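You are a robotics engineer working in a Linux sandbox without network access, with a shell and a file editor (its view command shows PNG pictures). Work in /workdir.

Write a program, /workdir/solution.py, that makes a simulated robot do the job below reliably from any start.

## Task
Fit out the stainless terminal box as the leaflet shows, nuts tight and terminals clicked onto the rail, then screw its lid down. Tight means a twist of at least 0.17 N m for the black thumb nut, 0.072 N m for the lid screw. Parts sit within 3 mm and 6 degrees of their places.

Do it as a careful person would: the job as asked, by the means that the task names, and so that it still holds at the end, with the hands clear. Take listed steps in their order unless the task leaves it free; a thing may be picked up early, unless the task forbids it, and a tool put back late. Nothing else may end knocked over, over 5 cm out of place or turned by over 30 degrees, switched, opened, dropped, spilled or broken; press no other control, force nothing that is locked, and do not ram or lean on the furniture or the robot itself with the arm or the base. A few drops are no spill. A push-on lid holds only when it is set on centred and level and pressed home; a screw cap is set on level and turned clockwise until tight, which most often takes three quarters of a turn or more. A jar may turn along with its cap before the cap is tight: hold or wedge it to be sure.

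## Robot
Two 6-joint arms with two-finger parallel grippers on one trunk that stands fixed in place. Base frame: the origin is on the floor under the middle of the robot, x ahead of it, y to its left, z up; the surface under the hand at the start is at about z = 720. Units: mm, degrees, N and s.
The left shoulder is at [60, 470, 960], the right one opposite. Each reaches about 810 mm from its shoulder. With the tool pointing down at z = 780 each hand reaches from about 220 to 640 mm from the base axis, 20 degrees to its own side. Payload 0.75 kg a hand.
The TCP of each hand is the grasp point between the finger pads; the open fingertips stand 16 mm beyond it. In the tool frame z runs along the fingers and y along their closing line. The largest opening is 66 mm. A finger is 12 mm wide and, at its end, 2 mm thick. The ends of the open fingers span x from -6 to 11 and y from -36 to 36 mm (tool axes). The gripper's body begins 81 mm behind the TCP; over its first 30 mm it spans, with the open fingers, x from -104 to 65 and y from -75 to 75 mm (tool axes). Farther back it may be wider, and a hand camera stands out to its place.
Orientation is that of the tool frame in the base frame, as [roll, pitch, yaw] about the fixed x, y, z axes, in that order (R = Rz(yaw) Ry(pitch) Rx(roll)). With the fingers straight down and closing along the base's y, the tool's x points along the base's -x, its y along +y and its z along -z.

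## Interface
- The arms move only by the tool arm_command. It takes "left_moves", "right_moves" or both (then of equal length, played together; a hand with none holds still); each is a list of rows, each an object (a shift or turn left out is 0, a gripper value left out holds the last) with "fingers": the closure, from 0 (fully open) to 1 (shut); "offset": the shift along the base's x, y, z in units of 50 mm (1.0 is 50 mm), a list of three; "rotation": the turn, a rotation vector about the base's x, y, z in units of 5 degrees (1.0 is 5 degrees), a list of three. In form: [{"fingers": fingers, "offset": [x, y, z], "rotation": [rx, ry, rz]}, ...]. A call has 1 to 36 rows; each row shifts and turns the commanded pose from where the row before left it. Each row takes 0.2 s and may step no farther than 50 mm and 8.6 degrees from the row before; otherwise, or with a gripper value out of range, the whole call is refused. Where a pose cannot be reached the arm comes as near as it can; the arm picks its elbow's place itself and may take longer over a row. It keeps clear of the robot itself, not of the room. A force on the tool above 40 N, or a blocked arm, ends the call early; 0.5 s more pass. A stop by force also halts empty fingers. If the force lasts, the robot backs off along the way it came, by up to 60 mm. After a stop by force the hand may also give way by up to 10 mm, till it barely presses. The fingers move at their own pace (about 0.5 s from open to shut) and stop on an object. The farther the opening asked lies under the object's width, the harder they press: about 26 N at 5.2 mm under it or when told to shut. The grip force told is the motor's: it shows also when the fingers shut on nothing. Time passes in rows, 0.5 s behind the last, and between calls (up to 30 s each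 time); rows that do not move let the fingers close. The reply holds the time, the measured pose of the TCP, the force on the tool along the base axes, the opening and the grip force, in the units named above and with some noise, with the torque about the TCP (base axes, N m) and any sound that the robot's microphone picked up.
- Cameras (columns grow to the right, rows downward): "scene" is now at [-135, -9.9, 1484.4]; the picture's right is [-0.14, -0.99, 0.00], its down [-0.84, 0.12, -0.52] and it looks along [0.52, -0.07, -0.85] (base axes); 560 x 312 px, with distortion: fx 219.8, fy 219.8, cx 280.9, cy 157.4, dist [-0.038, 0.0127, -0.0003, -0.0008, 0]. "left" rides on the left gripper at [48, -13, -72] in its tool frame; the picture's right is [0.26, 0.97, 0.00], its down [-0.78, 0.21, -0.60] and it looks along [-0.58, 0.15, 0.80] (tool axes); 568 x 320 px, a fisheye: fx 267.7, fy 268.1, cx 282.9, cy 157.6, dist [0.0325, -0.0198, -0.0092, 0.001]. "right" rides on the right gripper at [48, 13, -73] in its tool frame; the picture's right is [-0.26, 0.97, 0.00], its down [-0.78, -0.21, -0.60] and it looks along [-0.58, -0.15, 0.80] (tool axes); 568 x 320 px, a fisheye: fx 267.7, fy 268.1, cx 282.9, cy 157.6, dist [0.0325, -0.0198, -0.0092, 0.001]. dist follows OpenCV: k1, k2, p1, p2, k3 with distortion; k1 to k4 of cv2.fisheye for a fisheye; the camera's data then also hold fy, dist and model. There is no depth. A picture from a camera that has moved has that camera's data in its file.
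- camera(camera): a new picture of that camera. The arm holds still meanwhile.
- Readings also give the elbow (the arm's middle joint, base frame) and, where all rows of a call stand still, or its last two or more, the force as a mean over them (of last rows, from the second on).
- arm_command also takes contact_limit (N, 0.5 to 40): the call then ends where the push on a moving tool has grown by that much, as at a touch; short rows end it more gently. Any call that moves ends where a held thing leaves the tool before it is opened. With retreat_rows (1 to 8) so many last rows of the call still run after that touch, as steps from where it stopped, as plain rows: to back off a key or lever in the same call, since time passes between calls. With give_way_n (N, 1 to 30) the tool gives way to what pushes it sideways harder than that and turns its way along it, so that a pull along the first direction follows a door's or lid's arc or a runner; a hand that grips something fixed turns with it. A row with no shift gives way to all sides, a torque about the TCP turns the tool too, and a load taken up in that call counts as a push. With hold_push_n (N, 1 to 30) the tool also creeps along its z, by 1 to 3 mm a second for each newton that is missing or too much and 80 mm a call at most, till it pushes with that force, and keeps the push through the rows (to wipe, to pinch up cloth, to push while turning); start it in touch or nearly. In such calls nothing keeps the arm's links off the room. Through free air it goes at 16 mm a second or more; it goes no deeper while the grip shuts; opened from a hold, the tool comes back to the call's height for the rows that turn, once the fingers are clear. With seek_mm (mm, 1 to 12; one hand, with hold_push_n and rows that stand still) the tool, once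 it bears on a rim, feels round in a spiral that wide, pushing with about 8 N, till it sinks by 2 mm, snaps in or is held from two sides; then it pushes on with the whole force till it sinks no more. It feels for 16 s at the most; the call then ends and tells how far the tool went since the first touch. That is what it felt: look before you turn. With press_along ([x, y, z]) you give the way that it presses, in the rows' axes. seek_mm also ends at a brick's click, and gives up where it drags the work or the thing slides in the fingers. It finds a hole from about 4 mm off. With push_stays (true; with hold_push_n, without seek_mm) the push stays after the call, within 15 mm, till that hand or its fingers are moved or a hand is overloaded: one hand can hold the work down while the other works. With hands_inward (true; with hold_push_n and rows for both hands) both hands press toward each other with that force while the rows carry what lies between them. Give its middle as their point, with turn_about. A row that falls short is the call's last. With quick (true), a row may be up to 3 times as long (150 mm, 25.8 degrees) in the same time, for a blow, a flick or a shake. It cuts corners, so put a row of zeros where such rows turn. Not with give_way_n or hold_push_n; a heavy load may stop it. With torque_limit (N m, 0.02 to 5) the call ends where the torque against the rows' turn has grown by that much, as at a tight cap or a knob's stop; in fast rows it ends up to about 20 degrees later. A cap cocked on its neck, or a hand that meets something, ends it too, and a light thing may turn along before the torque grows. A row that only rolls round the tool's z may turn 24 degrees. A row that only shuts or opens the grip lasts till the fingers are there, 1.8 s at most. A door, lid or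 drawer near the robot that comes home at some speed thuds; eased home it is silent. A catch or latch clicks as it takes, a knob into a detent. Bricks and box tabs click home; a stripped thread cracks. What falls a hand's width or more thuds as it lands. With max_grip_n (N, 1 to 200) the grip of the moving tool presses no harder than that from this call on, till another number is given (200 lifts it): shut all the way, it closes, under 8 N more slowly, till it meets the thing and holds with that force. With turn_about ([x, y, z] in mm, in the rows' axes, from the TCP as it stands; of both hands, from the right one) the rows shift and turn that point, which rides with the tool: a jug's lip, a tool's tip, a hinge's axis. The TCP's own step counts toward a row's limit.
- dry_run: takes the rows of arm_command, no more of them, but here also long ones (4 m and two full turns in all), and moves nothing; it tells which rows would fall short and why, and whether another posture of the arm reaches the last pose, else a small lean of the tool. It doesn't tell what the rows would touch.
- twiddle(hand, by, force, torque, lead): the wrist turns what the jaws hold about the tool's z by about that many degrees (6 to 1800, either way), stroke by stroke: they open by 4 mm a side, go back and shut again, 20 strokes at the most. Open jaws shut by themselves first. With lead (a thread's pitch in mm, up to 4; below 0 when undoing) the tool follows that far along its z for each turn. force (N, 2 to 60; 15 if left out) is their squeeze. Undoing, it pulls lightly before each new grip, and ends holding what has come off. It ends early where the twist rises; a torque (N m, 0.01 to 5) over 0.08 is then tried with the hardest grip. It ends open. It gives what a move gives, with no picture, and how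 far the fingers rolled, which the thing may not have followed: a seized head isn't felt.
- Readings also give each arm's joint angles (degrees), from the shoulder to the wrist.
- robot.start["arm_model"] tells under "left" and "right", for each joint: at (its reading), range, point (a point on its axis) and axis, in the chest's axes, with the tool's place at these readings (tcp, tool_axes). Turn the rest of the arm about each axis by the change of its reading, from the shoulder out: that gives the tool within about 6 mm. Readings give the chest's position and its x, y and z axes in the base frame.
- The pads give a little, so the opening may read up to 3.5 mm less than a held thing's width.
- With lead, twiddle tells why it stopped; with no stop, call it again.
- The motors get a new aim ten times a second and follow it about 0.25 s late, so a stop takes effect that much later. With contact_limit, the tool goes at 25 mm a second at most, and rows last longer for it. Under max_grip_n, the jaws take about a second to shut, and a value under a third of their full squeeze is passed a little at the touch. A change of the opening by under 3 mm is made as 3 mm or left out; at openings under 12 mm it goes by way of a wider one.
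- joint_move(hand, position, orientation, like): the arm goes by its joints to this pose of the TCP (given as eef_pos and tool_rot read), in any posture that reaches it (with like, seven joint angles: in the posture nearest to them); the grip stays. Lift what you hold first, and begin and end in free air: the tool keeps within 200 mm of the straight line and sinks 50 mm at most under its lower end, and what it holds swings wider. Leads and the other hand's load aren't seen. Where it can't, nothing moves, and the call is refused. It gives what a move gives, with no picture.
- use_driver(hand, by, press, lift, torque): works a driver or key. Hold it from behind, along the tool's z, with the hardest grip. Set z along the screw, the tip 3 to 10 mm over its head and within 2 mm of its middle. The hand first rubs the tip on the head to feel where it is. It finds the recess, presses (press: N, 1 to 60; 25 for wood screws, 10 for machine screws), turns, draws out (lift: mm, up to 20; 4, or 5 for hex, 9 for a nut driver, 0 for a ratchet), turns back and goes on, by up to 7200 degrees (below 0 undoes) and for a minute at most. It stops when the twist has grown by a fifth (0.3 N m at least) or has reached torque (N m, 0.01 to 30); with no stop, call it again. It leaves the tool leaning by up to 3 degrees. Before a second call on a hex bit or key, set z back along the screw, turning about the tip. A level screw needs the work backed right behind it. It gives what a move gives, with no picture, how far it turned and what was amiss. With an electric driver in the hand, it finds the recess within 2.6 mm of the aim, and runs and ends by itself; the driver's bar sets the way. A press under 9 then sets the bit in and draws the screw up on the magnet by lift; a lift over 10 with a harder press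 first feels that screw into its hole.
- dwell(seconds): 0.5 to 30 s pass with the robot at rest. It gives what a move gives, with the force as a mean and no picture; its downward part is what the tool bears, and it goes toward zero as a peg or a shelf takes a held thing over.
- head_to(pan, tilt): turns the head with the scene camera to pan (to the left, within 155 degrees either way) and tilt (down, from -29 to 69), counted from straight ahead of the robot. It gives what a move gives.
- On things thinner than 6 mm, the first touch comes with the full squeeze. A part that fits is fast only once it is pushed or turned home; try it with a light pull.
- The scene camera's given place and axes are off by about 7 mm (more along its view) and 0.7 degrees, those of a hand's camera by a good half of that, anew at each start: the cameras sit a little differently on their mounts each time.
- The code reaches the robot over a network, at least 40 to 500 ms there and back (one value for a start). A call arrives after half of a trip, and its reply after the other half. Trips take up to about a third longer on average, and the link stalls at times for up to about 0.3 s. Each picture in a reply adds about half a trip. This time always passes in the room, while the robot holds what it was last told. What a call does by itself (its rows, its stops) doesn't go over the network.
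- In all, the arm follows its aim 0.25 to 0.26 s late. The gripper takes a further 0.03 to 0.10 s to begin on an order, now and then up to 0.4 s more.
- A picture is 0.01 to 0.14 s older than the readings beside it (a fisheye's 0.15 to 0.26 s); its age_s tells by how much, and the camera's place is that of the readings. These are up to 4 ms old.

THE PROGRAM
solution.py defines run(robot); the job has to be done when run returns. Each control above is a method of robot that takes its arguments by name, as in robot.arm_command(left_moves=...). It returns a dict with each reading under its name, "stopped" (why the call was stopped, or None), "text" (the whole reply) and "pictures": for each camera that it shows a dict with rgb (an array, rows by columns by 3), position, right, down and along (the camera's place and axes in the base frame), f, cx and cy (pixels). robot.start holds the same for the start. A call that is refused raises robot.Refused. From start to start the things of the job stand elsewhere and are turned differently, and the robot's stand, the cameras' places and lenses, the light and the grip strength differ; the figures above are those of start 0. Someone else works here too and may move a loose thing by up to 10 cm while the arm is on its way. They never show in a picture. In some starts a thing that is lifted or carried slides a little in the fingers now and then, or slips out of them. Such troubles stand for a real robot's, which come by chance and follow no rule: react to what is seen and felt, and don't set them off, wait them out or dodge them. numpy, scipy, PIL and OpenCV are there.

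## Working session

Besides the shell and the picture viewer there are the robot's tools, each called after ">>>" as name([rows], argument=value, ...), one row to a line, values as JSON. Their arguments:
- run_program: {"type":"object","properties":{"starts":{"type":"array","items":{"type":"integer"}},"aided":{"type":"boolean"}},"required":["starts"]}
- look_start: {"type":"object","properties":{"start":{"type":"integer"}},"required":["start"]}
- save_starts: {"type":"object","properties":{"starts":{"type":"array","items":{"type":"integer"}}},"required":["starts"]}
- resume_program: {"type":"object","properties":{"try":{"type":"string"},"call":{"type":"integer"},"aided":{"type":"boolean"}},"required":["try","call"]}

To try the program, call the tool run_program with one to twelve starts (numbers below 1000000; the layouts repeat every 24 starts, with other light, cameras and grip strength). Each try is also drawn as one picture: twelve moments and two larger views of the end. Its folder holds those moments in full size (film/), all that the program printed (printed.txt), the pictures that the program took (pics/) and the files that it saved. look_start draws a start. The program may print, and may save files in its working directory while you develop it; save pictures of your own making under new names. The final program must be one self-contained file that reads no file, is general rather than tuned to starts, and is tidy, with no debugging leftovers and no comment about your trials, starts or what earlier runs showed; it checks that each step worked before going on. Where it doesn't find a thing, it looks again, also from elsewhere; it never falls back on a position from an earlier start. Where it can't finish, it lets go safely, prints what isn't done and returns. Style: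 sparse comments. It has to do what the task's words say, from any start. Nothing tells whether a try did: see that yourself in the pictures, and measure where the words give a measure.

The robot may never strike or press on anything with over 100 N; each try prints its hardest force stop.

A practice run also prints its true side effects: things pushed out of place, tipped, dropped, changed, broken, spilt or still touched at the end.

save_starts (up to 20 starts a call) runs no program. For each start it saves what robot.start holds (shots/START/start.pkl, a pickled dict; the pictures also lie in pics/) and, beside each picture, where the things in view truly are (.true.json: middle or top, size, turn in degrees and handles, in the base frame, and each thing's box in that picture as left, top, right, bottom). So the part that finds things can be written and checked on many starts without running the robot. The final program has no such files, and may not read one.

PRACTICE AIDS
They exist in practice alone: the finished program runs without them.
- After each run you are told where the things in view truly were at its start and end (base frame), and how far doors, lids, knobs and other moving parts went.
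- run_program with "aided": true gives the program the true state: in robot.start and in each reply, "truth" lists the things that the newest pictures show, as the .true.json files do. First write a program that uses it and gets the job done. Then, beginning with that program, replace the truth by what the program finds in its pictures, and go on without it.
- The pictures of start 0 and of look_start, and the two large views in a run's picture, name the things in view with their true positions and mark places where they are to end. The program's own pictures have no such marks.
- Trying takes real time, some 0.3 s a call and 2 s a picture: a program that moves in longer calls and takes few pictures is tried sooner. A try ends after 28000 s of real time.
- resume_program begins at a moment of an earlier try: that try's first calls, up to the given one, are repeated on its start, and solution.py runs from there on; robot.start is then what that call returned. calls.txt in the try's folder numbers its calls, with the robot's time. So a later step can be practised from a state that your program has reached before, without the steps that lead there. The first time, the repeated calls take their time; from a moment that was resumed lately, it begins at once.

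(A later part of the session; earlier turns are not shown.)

```bash
cd /workdir && cat src/e_arm.py src/f_see.py
```

```text
# ---------------------------------------------------------------- one arm

class Trouble(Exception):
    """A step did not go as it should."""


def finger_solids():
    tip = [(-1.2, 0, 15.3), (8.9, 0, 15.3), (8.9, 1, 15.3), (-1.2, 1, 15.3)]
    waist = [(-17.2, 4.3, -30), (17.7, 4.3, -30), (17.7, 22, -30), (-12, 22, -30)]
    root = [(-24.5, 7, -55), (-22, 30, -56), (21, 8, -75), (23, 29, -78), (-22, 9.5, -76), (-22, 30, -76)]
    knuckle = [(17.5 + 9 * np.cos(a), y, -48.7 + 9 * np.sin(a)) for a in np.radians([-60, -20, 20, 60, 100]) for y in (4.5, 30)]
    flank = 0.45 * np.array(tip[2]) + 0.55 * np.array(waist[2])
    return [(np.array(tip + waist + [flank]), [(0, 1), (0, 4), (2, 8)]), (np.array(waist + root + knuckle), [])]


@lru_cache(maxsize=8)
def finger_model(width):
    return Model([Solid((P + (0, width / 2, 0)) * (1, side, 1), edges) for P, edges in finger_solids() for side in SIGNS], step=1)


def camera_pose(picture):
    u, _, v = np.linalg.svd(np.c_[picture["right"], picture["down"], picture["along"]])
    return pose(picture["position"], u @ v)


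class Joints(Frame):
    """The chain of joints; its errors are the offsets of their readings."""

    def __init__(self, belief, base):
        super().__init__(belief, base, doubt=spread(1.5, 0.6, 0.6, 3, 2.5, 3))
        self.q, self.offset = np.zeros(6), np.zeros(6)

    def set(self, q):
        self.q, self.local = q, forward(q + self.offset)

    def correct(self, step):
        self.offset = self.offset + step
        self.set(self.q)

    def freedom(self):
        return joint_jacobian(self.q + self.offset)


class Arm:
    """Drives soft joints with friction: a joint stays put until its aim has left a band round it."""

    SAG = np.array([0, 0.135, 0.14, 0.7, 0.42, 0])
    BAND = np.array([0.2, 0.65, 0.42, 0.15, 0.14, 0.3])
    STIFFNESS = np.array([1.3, 3.6, 3.8, 1.0, 1.75, 0.45])
    JITTER = np.array([0.08, 0.2, 0.3, 0.12, 0.12, 0.2])
    SLACK = spread(0.3, 0.07)

    def __init__(self, robot, belief, world, side):
        self.robot, self.side = robot, side
        start, left = robot.start, side == "left"
        model = start["arm_model"][side]
        chest = np.array(start["chest position"])
        self.shoulder = chest + model["point"][1]
        self.signs = np.array([-1, 1, 1, -1, 1, -1]) if left else np.ones(6)
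        self.home = np.array([35 if left else -35, -25, 105, 0, 85, 0.0])
        picture = start["pictures"][side]
        self.nominal_mount = inv(pose(chest + model["tcp"], np.transpose(model["tool_axes"]))) @ camera_pose(picture)
        self.base = Frame(belief, world, pose(self.shoulder), spread(2.5, 0.35))
        self.joints = Joints(belief, self.base)
        self.tool = Frame(belief, self.joints, doubt=self.SLACK)
        self.camera = Frame(belief, self.tool, self.nominal_mount, spread(2.7, 0.45))
        self.held, self.grasp, self.load, self.holding_width, self.sightings = None, None, 0.0, 0.0, 0
        self.lag = np.c_[np.zeros(6), self.BAND]
        self.lag_doubt = np.array([np.diag([0.15, 0.3 * b]) ** 2 for b in self.BAND])
        self.read(start)
        self.aim = self.q + self.sag(self.q)
        self.opening, self.anchored, self.sounds = 66.0, False, ""

    @property
    def q(self):
        return self.joints.q

    def pose(self):
        return self.tool.pose()

    def poses(self, q):
        return self.base.pose() @ forward(q + self.joints.offset) @ self.tool.local

    def solve(self, T):
        return backward(inv(self.base.pose()) @ T @ inv(self.tool.local)) - self.joints.offset

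    def read(self, reply):
        side = self.side
        R = Rotation.from_euler("xyz", reply[side + "_tool_rot"], degrees=True).as_matrix()
        q = np.delete(reply[side + "_joint angles"], 2) * self.signs
        self.moved(refine(q, pose(reply[side + "_eef_pos"] - self.shoulder, R), (0.04, 0.03)))
        self.reply, self.width = reply, reply[side + "_gripper_width"]

    def moved(self, q):
        """The part of the tool's error that no offset explains changes with the posture."""
        keep = np.exp(-np.abs(q - self.q).max() / 40)
        P, slot = self.tool.belief.P, self.tool.slot
        P[slot] *= keep
        P[:, slot] *= keep
        self.tool.loosen((1 - keep ** 2) * self.SLACK)
        self.tool.local = nudge(np.eye(4), keep * gap(self.tool.local, np.eye(4)))
        self.joints.set(q)

    def picture(self):
        picture = self.robot.camera(camera=self.side)["pictures"][self.side]
        self.moved(refine(self.q, shift(*-self.shoulder) @ camera_pose(picture) @ inv(self.nominal_mount), (0.04, 0.01)))
        return picture

    def torques(self, q, force, point):
        """Joint torques (N m) with which the tool puts out a force at a point of its own frame."""
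        T, axes, points = chain(q)
        return np.cross(axes, apply(T, point) - points) @ force / 1000

    def sag(self, q):
        T, axes, points = chain(q)
        masses = [(1, 0.8, 0.3 * points[1] + 0.7 * points[2]), (2, 0.74, 0.45 * points[2] + 0.55 * points[3]),
                  (4, 0.3, apply(T, (0, 0, -150))), (5, 0.6, apply(T, (-24, 0, -100)))]
        weight = sum(m * np.cross(axes, c - points)[:, 2] * (np.arange(6) <= j) for j, m, c in masses) * 9.81e-3
        return self.SAG * weight + self.lag[:, 0] + self.torques(q, 9.81 * self.load * EZ, TIP) / self.STIFFNESS

    def rows(self, aims, openings):
        rows, last = [], self.aim
        for aim, opening in zip(aims, openings):
            for n in range(1, 60):
                T = forward(np.linspace(last, aim, n + 1))
                steps = np.array([gap(b, a) for a, b in zip(T, T[1:])])
                if (np.linalg.norm(steps.reshape(-1, 2, 3), axis=2) < (49, 8.4)).all():
                    break
            fingers = float(np.clip(1 - opening / 66, 0, 1))
            rows += [{"offset": (d[:3] / 50).tolist(), "rotation": (d[3:] / 5).tolist(), "fingers": fingers} for d in steps]
            last = aim
        return rows

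    def send(self, aims, openings, **options):
        aims = np.array(aims)
        if not np.isfinite(aims).all():
            raise Trouble("a pose is out of reach")
        aims[:, 2] = np.maximum(aims[:, 2], CRANK + 6)
        rows, self.opening = self.rows(aims, openings), openings[-1]
        for i in range(0, len(rows), 36):
            reply = self.robot.arm_command(**{self.side + "_moves": rows[i:i + 36]}, **options)
            self.read(reply)
            self.sounds += " ".join(line for line in reply["text"].lower().splitlines() if "heard" in line)
            if reply["stopped"] or "now the measured one" in reply["text"]:
                self.aim, self.anchored = self.q, False
                raise Trouble(reply["stopped"] or "the arm fell short")
        self.aim = aims[-1]

    def follow(self, path, rest=0, push=None, learn=False, jaws=None, **options):
        """Leads the joints along a path, putting out a push; jaws = (n, opening) works the fingers after n postures."""
        start = at = self.q
        aims, way = [self.aim], np.zeros(6)
        for q, force in zip(path, np.broadcast_to(0 if push is None else push, (len(path), 3))):
            way = np.sign(q - at) * ((np.abs(q - at) > 0.06) | (way * (q - at) > 0))
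            at = np.where(way, q, at)
            extra = self.torques(at, force, TIP) / self.STIFFNESS
            aims.append(at + self.sag(at) + extra + np.where(way, way, np.clip(extra / self.BAND, -1, 1)) * self.lag[:, 1])
        n, opening = jaws or (0, self.opening)
        aims = aims[1:n + 1] + aims[n if jaws else 1:] + aims[-1:] * rest
        self.send(aims, [self.opening] * n + [opening] * (len(aims) - n), **options)
        self.lag_doubt[:, 0, 0] += min(0.14, 0.015 + 0.003 * np.abs(self.q - start).max()) ** 2
        if learn:
            self.learn(way * (way * (self.q - start) > 0.04), way)

    def learn(self, went, way):
        """Sag and friction of each joint, from how far it came to rest behind its aim in free air."""
        behind = self.aim - self.q - self.sag(self.q)
        for j in range(6):
            h = np.array([1.0, way[j] or np.sign(behind[j])])
            miss = behind[j] - h[1] * self.lag[j, 1]
            if went[j] or miss * h[1] > 0:
                P = self.lag_doubt[j]
                gain = P @ h / (h @ P @ h + self.JITTER[j] ** 2)
                self.lag[j] += gain * np.clip(miss, -0.8, 0.8)
                self.lag_doubt[j] = P - np.outer(gain, h @ P) + np.diag([0, 0.01 ** 2])
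        self.lag[:, 1] = np.clip(self.lag[:, 1], 0.5 * self.BAND, 1.7 * self.BAND)

    def anchor(self):
        """In free air, makes the robot's commanded pose the one that is reckoned with here."""
        aim = self.q + self.sag(self.q)
        T = forward(aim)
        try:
            self.read(self.robot.joint_move(hand=self.side, position=(T[:3, 3] + self.shoulder).tolist(), like=list(self.reply[self.side + "_joint angles"]),
                                            orientation=Rotation.from_matrix(T[:3, :3]).as_euler("xyz", degrees=True).tolist()))
        except self.robot.Refused:
            return
        self.aim, self.anchored = aim, True

    def straight(self, T, step=14.0):
        """Joint path along a straight line, eased at both ends."""
        here = self.pose()
        d = gap(T, here)
        n = int(max(np.linalg.norm(d[:3]) / step, np.linalg.norm(d[3:]) / 6)) + 1
        n += n > 1
        return self.solve(np.array([nudge(here, d * f) for f in (1 - np.cos(np.arange(1, n + 1) * np.pi / n)) / 2]))

    def line(self, T, step=14.0, **options):
        self.follow(self.straight(T, step), **options)

    def miss(self, T, point, tolerance):
        return gap(T @ pose(point), self.pose() @ pose(point)) / tolerance

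    def toward(self, T, point, tolerance):
        """A posture at about T that leaves the coarser joints alone where it can."""
        miss, choices = self.miss(T, point, tolerance), []
        J = lever(self.pose()[:3, :3] @ point) @ both(self.base.pose()[:3, :3]) @ self.joints.freedom() / tolerance[:, None]
        for free in ([3, 4, 5], [0, 3, 4, 5], [1, 3, 4, 5], [0, 1, 3, 4, 5], [0, 2, 3, 4, 5], list(range(6))):
            A, step = J[:, free], np.zeros(6)
            step[free] = np.linalg.solve(A.T @ A + 0.05 * np.eye(len(free)), A.T @ miss)
            choices.append((np.sum((miss - J @ step) ** 2) + np.sum((0.6 * A * self.JITTER[free]) ** 2), step))
        return self.q + min(choices, key=lambda c: c[0])[1]

    def settle(self, T, across=0.8, height=1.5, angle=1.5, point=TIP, tries=4, learn=True, push=None):
        """Corrects the pose by the readings, and tells whether it is within the tolerances."""
        tolerance = np.array([across, across, height, *np.broadcast_to(angle, 3)])
        urge = np.zeros(6)
        for _ in range(tries):
            if np.abs(self.miss(T, point, tolerance)).max() < 1:
                return True
            start = self.q
            step = self.toward(T, point, tolerance) - start
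            urge *= urge * step > 0
            self.follow([start + step + urge], learn=learn, push=push)
            urge += 0.35 * self.BAND * np.sign(step) * (np.abs(step) > 0.06) * ((self.q - start) * step < 0.4 * step ** 2)
        return np.abs(self.miss(T, point, tolerance)).max() < 1

    def jaws(self, opening, **options):
        self.send([self.aim], [opening], **options)

    def snapped(self):
        return "snap" in self.sounds or "click" in self.sounds


# ---------------------------------------------------------------- pictures

CHROMA = {"plain": (0.39, 0.0), "green": (-0.35, -0.6), "blue": (-0.1, 0.53), "red": (1.4, -0.07), "orange": (1.03, -0.9)}


def smooth(image, sigma):
    return cv2.GaussianBlur(image.astype(np.float32), (0, 0), sigma)


def grow(mask, radius):
    return cv2.dilate(mask.astype(np.uint8), cv2.getStructuringElement(cv2.MORPH_ELLIPSE, (2 * radius + 1,) * 2)) > 0


class View:
    """A picture with the frame of its camera; screens are the (model, frame) pairs of the robot in it."""

    def __init__(self, picture, eye, screens=()):
        self.rgb, self.eye, self.screens = np.asarray(picture["rgb"]), eye, list(screens)
        self.f = np.array([picture["f"], picture.get("fy", picture["f"])])
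        self.c = np.array([picture["cx"], picture["cy"]])
        self.fisheye = picture.get("model") == "fisheye"
        k = np.asarray(picture.get("dist", np.zeros(5)), float)
        self.bend = np.r_[(k[:4] if self.fisheye else k[[0, 1, 4]])[::-1], 1]
        self.size = np.array(self.rgb.shape[1::-1])
        self.image = smooth(self.rgb, 0.6)
        self.noise = 1.5 * np.median(np.linalg.norm(np.diff(self.image[::4], axis=1), axis=2))

    def pixels(self, Q):
        """Where points of the camera's frame fall."""
        r = np.hypot(Q[..., 0], Q[..., 1]) + 1e-9
        t = np.minimum(np.arctan2(r, Q[..., 2]), 1.25 if self.fisheye else 1.05)
        t = t if self.fisheye else np.tan(t)
        return Q[..., :2] * (t * np.polyval(self.bend, t * t) / r)[..., None] * self.f + self.c

    def project(self, W):
        return self.pixels(apply(inv(self.eye.pose()), W))

    def rays(self, U):
        x = (U - self.c) / self.f
        t = d = np.linalg.norm(x, axis=-1, keepdims=True) + 1e-9
        for _ in range(5):
            t = d / np.polyval(self.bend, t * t)
        t = t if self.fisheye else np.arctan(t)
        return np.concatenate([np.sin(t) * x / d, np.cos(t)], -1) @ self.eye.pose()[:3, :3].T

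    def on_level(self, U, z):
        eye, rays = self.eye.pose()[:3, 3], self.rays(U)
        return eye + rays * (z - eye[2]) / np.minimum(rays[..., 2:], -0.05)

    def inside(self, U, margin=3):
        ok = ((U > margin) & (U < self.size - 1 - margin)).all(-1)
        return ok & (np.linalg.norm((U - self.c) / self.f, axis=-1) < 1.02) if self.fisheye else ok

    def distance(self, point):
        return np.linalg.norm(point - self.eye.pose()[:3, 3])

    def faces(self, thing):
        Q = apply(inv(self.eye.pose()), thing.middle())
        reach = thing.model.radius / np.linalg.norm(Q)
        return reach > 0.7 or (Q[2] > 0 and self.inside(self.pixels(Q), -1.2 * reach * self.f[0]) if reach < 0.2
                               else self.inside(self.project(apply(thing.pose(), thing.model.corners))).any())

    def silhouette(self, model, T, corner=(0, 0), size=None, zoom=1):
        mask = np.zeros((self.size if size is None else size)[::-1] * zoom, np.uint8)
        M = inv(self.eye.pose()) @ T
        for solid in model.solids:
            Q = apply(M, solid.points)
            if model.radius > 40:
                Q = ((Q[:, None] + Q) / 2).reshape(-1, 3)
            Q = Q[Q[:, 2] > 0]
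            if len(Q) > 2:
                U = (self.pixels(Q) - corner + 0.5) * zoom - 0.5
                cv2.fillConvexPoly(mask, cv2.convexHull(np.round(U * 16).astype(np.int32)), 255, cv2.LINE_8, 4)
        return cv2.resize(mask, None, fx=1 / zoom, fy=1 / zoom, interpolation=cv2.INTER_AREA).astype(np.float32) / 255

    @cached_property
    def grid(self):
        return np.stack(np.meshgrid(*map(np.arange, self.size)), -1).astype(np.float32)

    @cached_property
    def blind(self):
        return grow(sum((self.silhouette(m, f.pose()) for m, f in self.screens), ~self.inside(self.grid, 0)) > 0, 3)

    @cached_property
    def tones(self):
        """Log red/green, blue/green and brightness against the mat nearby, and the mat itself."""
        log = np.log(self.image + 4)
        tones = np.dstack([log[..., 0] - log[..., 1], log[..., 2] - log[..., 1], log[..., 1]])
        mat = (np.abs(tones[..., 0] + 0.44) < 0.24) & (np.abs(tones[..., 1] - 0.03) < 0.24) & (self.image[..., 1] > 45)
        mat = ~grow(~mat, 2)
        usual = np.median(tones[mat], axis=0) if mat.sum() > 200 else np.array([-0.41, 0.01, 4.9])
        small = cv2.resize(np.dstack([(tones - usual) * mat[..., None], mat]).astype(np.float32), None, fx=0.25, fy=0.25, interpolation=cv2.INTER_AREA)
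        near = cv2.resize(smooth(small, 7), tuple(self.size))
        return (tones - usual - near[..., :3] / (near[..., 3:] + 0.02)).astype(np.float32), mat

    def evidence(self, colour):
        """How much each pixel looks like a part of this colour, from 0 to 1."""
        u, v, light = np.moveaxis(self.tones[0], 2, 0)
        a, b = CHROMA.get(colour, CHROMA["plain"])
        share, off = (u * a + v * b) / (a * a + b * b), np.abs(u * b - v * a) / np.hypot(a, b)
        found = np.clip(2.5 * share - (0.45 if colour == "steel" else 0.75), 0, 1) * (share < 2) * np.clip(2 - off / (0.11 + 0.14 * np.hypot(a, b)), 0, 1)
        return np.maximum(found, (light < -1.2) & (colour not in CHROMA)).astype(np.float32)

    @cached_property
    def edge_maps(self):
        """For eight directions of the normal: how clearly an edge runs through each pixel."""
        gx, gy = (cv2.Sobel(self.image, -1, *d) / 8 for d in ((1, 0), (0, 1)))
        xx, xy, yy = (gx * gx).sum(2), (gx * gy).sum(2), (gy * gy).sum(2)
        across = [np.sqrt(np.abs(xx * np.cos(a) ** 2 + xy * np.sin(2 * a) + yy * np.sin(a) ** 2)) for a in np.arange(8) * np.pi / 8]
        return np.array([np.maximum(across[i] - across[i - 4], 0) / (across[i] + 5 + self.noise) for i in range(8)], np.float32)

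    def nearest_edges(self, U, normals, window):
        """Offset and strength of the likeliest edge along each normal."""
        s = np.arange(-np.ceil(window.max()) - 1, np.ceil(window.max()) + 1.1, 0.5)
        X = U[:, None] + s[:, None] * normals[:, None]
        along = normals[:, None, ::-1] * (1, -1)
        profile = sum(cv2.remap(self.image, (X + k * along).astype(np.float32), None, cv2.INTER_CUBIC, borderMode=cv2.BORDER_REPLICATE)
                      for k in (-0.8, 0, 0.8)) / 3
        slope = np.linalg.norm(profile[:, 2:] - profile[:, :-2], axis=2)
        left, mid, right, s = slope[:, :-2], slope[:, 1:-1], slope[:, 2:], s[2:-2]
        score = np.minimum(mid, 20 + 0.1 * mid) * (mid >= left) * (mid > right) * np.exp(-(s / window[:, None]) ** 2) * (np.abs(s) <= window[:, None])
        at = np.arange(len(U)), score.argmax(1)
        fine = 0.25 * (left[at] - right[at]) / np.minimum(left[at] - 2 * mid[at] + right[at], -1e-6)
        return s[at[1]] + np.clip(fine, -0.3, 0.3), mid[at] * (score[at] > 0)


# ---------------------------------------------------------------- fitting a part's edges

def edge_points(view, model, T, screens, most=500):
    """Points of the model's edges that the camera sees, with their directions and outward senses."""
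    eye = view.eye.pose()[:3, 3]
    I = inv(T)
    own = apply(I, eye)
    limb, axis = model.limbs(own)
    P, D = np.r_[model.P, limb], np.r_[model.T, axis]
    slack = np.r_[np.full(len(model.P), 0.25), np.full(len(limb), 3.0)]
    U, normals = view_normals(view, T, P, D)
    sight = P - own
    reach = np.linalg.norm(sight, axis=1)
    k = np.flatnonzero(view.inside(U) & (np.abs((sight * D).sum(1)) < 0.96 * reach))
    k = k[model.entry(own, sight[k]) > 1 - slack[k] / reach[k]]
    k = k[np.unique(np.c_[U[k] // 2, np.arctan2(*normals[k].T) % np.pi * 2 // 1], axis=0, return_index=True)[1]]
    k = k[::len(k) // (2 * most) + 1]
    sides = [view.rays(U[k] + s * normals[k]) for s in (0.5, -0.5, 2.5, -2.5)]
    clear = np.ones(len(k), bool)
    for other, frame in screens:
        J = inv(frame.pose())
        for rays in sides[2:]:
            clear &= other.entry(apply(J, eye), rays @ J[:3, :3].T) > reach[k] - 1.5
    ahead, behind = (np.isfinite(model.entry(own, rays @ I[:3, :3].T)) for rays in sides[:2])
    outward = behind.astype(float) - ahead
    return P[k][clear], D[k][clear], outward[clear]


def view_normals(view, T, P, D):
    M = inv(view.eye.pose()) @ T
    U = view.pixels(apply(M, P))
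    return U, unit(view.pixels(apply(M, P + 0.1 * D)) - U)[:, ::-1] * (-1, 1)


def pixel_jacobian(view, T, P):
    """Pixels per nudge of the part, for each point: n x 2 x 6."""
    W = apply(T, P)
    moved = view.project(W + 0.01 * np.eye(4, 3)[:, None])
    G = np.moveaxis(moved[:3] - moved[3], 0, 2) / 0.01
    return np.concatenate([G, np.radians(np.cross((W - T[:3, 3])[:, None], G))], 2)


def rough_fits(view, T, P, D, doubt, budget=12000, keep=3):
    """The nudges, out of a grid over the doubt, that best lay the points on edges."""
    P, D = P[::len(P) // 110 + 1], D[::len(P) // 110 + 1]
    root = np.linalg.cholesky(doubt + 1e-9 * np.eye(6))
    _, size, modes = np.linalg.svd(pixel_jacobian(view, T, P).reshape(-1, 6) @ root / np.sqrt(len(P)), full_matrices=False)
    step = next(s for s in 1.5 * 1.15 ** np.arange(60) if np.prod(2 * (3.2 * size // s) + 1) < budget)
    counts = (3.2 * size // step).astype(int)
    grid = np.stack(np.meshgrid(*[np.arange(-n, n + 1) for n in counts], indexing="ij"), -1).reshape(-1, 6)
    weird = ((grid * step / size) ** 2).sum(1)
    grid, weird = grid[weird < 14], weird[weird < 14]
    nudges = (grid * step / size) @ modes @ root.T
    I = inv(view.eye.pose())
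    R = I[:3, :3] @ Rotation.from_rotvec(nudges[:, 3:], degrees=True).as_matrix() @ T[:3, :3]
    U = view.pixels((P @ np.swapaxes(R, 1, 2) + apply(I, T[:3, 3] + nudges[:, :3])[:, None]).astype(np.float32))
    U = np.clip(U.round().astype(np.int32), 0, view.size - 1)
    normals = view_normals(view, T, P, D)[1]
    facing = np.round(np.arctan2(normals[:, 1], normals[:, 0]) * 8 / np.pi).astype(int) % 8
    maps = view.edge_maps
    if step > 2.2:
        maps = np.array([cv2.dilate(m, np.ones((2 * int(step / 2.2) + 1,) * 2, np.uint8)) for m in maps])
    score = maps[facing, U[..., 1], U[..., 0]].mean(1) - 0.004 * weird
    found = []
    for _ in range(keep):
        best = score.argmax()
        if np.isfinite(score[best]):
            found.append(nudges[best])
            score[np.abs(grid - grid[best]).max(1) < 2] = -np.inf
    return found, step


class Fit:
    """A pose of a model laid on the edges of a picture, starting from T nudged by d."""

    def __init__(self, view, T, points, doubt, d=np.zeros(6), first=3.0):
        P, D, outward = points
        prior = np.zeros((7, 7))
        prior[:6, :6], prior[6, 6] = np.linalg.inv(doubt + 1e-6 * np.eye(6)), 1 / 0.2 ** 2
        x = np.r_[d, 0.0]
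        for window in [w for w in (7.0, 4.5, 3.0, 2.0) if w < first * 1.3] + [1.5, 1.5]:
            now = nudge(T, x[:6])
            U, normals = view_normals(view, now, P, D)
            offset, strength = view.nearest_edges(U, normals, np.full(len(P), window))
            J = np.c_[np.einsum("ni,nij->nj", normals, pixel_jacobian(view, now, P)), outward]
            seen = offset + J[:, :6] @ x[:6]
            trust = np.clip((strength - 1 - view.noise) / 16, 0, 1)
            for _ in range(3):
                miss = seen - J @ x
                weight = trust / (1 + (miss / (0.25 * window)) ** 2) / (0.35 * window) ** 2
                information, pull = J.T @ (J * weight[:, None]), J.T @ (weight * seen)
                x = np.linalg.solve(information + prior, pull)
        good = np.clip(3 * trust, 0, 1) * (np.abs(seen - J @ x) < 0.7)
        self.quality = np.average(good, weights=0.4 + np.abs(outward))
        self.d, self.pose, self.oddness = x[:6], nudge(T, x[:6]), x @ prior @ x
        share = information[:6, 6] / (information[6, 6] + prior[6, 6])
        self.information = information[:6, :6] - np.outer(share, information[6, :6]) + 1e-6 * np.eye(6)
        self.z = np.linalg.solve(self.information, pull[:6] - share * pull[6])


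def track(view, frame, model, screens, least=0.5, search=True, budget=12000, keep=3):
    """Corrects the belief by the model's edges; None where too little of it is in sight."""
    T, H = frame.pose(), frame.against(view.eye)
    doubt = H @ frame.belief.P @ H.T
    points = edge_points(view, model, T, screens)
    if len(points[0]) < 16:
        return None
    J = pixel_jacobian(view, T, points[0])
    blur = np.sqrt(np.einsum("nij,jk,nik->", J, doubt, J) / len(J))
    if blur < 1.0 or not search:
        fits = [Fit(view, T, points, doubt, first=min(3.0, 1.2 + 2 * blur))]
    else:
        nudges, step = rough_fits(view, T, *points[:2], doubt, budget, keep)
        fits = []
        for d in nudges:
            points = edge_points(view, model, nudge(T, d), screens) if blur > 2.5 else points
            if len(points[0]) >= 16:
                fits.append(Fit(view, T, points, doubt, d, step))
    fit = max(fits, key=lambda f: f.quality - 0.004 * f.oddness, default=None)
    if fit is None or fit.quality < least or fit.oddness > 30 + 200 * max(0, fit.quality - 0.65):
        return False
    sight = apply(T, model.middle) - view.eye.pose()[:3, 3]
    far = np.linalg.norm(sight)
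    noise = spread(0.05 + 0.0007 * far, 0.05 + 0.06 * far / model.radius)
    noise[:3, :3] += 0.003 ** 2 * np.outer(sight, sight)
    frame.belief.observe(H, np.linalg.solve(np.eye(6) + fit.information @ noise, fit.information), fit.z)
    return True


# ---------------------------------------------------------------- finding a part by its colour and outline

class Patch:
    """The evidence for one colour round a place in a picture."""

    def __init__(self, view, evidence, hidden, centre, half):
        self.view, self.size, self.corner = view, np.array([2 * half + 1] * 2), np.round(centre).astype(int) - half
        move = np.array([[1, 0, -self.corner[0]], [0, 1, -self.corner[1]]], np.float32)
        self.open = cv2.warpAffine((~hidden).astype(np.float32), move, tuple(self.size))
        self.evidence = cv2.warpAffine(evidence, move, tuple(self.size)) * self.open

    def match(self, model, T, slide=0):
        """How well the silhouette fits, at the best of small shifts, and that shift."""
        shape = self.view.silhouette(model, T, self.corner + slide, self.size - 2 * slide, 3 if self.size[0] < 90 else 1)
        area = shape.sum() + 1e-6
        rim = grow(shape > 0.3, int(2 + np.sqrt(area) / 9)) - shape
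        if slide:
            hit, spill, seen = (cv2.matchTemplate(a, b, cv2.TM_CCORR) for a, b in ((self.evidence, shape), (self.evidence, rim), (self.open, shape)))
        else:
            hit, spill, seen = (np.atleast_2d((a * b).sum()) for a, b in ((self.evidence, shape), (self.evidence, rim), (self.open, shape)))
        score = hit / (np.maximum(seen, 0.75 * area) + np.maximum(spill, 0) + 0.1 * (area - seen))
        at = np.unravel_index(score.argmax(), score.shape)
        return score[at], np.array(at[::-1]) - slide


def recognise(view, kind, evidence, hidden, centre, area, level=TABLE):
    """Score and pose of the resting part that best explains the blob at a pixel."""
    model = kind.model
    span = model.radius * view.f[0] / view.distance(view.on_level(centre, level + model.middle[2])) * (1.15 if view.fisheye else 1.4)
    slide = int(3 + 0.35 * span)
    patch = Patch(view, evidence, hidden, centre, int(1.15 * span) + slide + 3)
    tried = []
    for n, rest in enumerate(kind.rests):
        z = level + apply(rest, model.middle)[2]
        place = view.on_level(centre, z)
        upright = abs(rest[2, 2]) > 0.99
        yaws = np.arange(0, 360 / len(kind.twins) if upright else 360, 12)[:1 if upright and kind.twins is ANY_TURN else None]
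        for yaw in yaws:
            T = shift(place[0], place[1], level) @ spin(z=yaw) @ rest
            if yaw == 0 and area < 0.3 * view.silhouette(model, T, patch.corner, patch.size).sum():
                break
            score, moved = patch.match(model, T, slide)
            tried.append((score - 0.04 * min(n, 1), shift(*view.on_level(centre + moved, z) - place) @ T))
            if yaw == 60 and max(t[0] for t in tried[-6:]) < 0.35 and kind.model.radius < 40:
                break
    best = (0.0, None)
    for score, T in sorted(tried, key=lambda t: -t[0])[:4]:
        points = edge_points(view, model, T, view.screens)
        if score > 0.45 and len(points[0]) >= 12:
            fit = Fit(view, T, points, spread(4, 4, 0.3, 0.3, 0.3, 8))
            better = patch.match(model, fit.pose)[0]
            total = (0.75 * max(better, score - 0.03) + 0.25 * fit.quality) - 0.03 * (abs(abs(T[2, 2]) - abs(kind.rests[0][2, 2])) > 0.5)
            best = max(best, (total, fit.pose if better > score - 0.08 else T), key=lambda b: b[0])
    return best


def blobs(evidence, hidden, least):
    """Middle and area of each patch of evidence, the largest first."""
    mask = cv2.morphologyEx(((evidence > 0.5) & ~hidden).astype(np.uint8), cv2.MORPH_CLOSE, np.ones((3, 3), np.uint8))
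    _, labels, stats, middles = cv2.connectedComponentsWithStats(mask)
    order = [i for i in np.argsort(-stats[:, 4]) if i and stats[i, 4] >= least]
    return [(middles[i], labels == i) for i in order[:25]]
```

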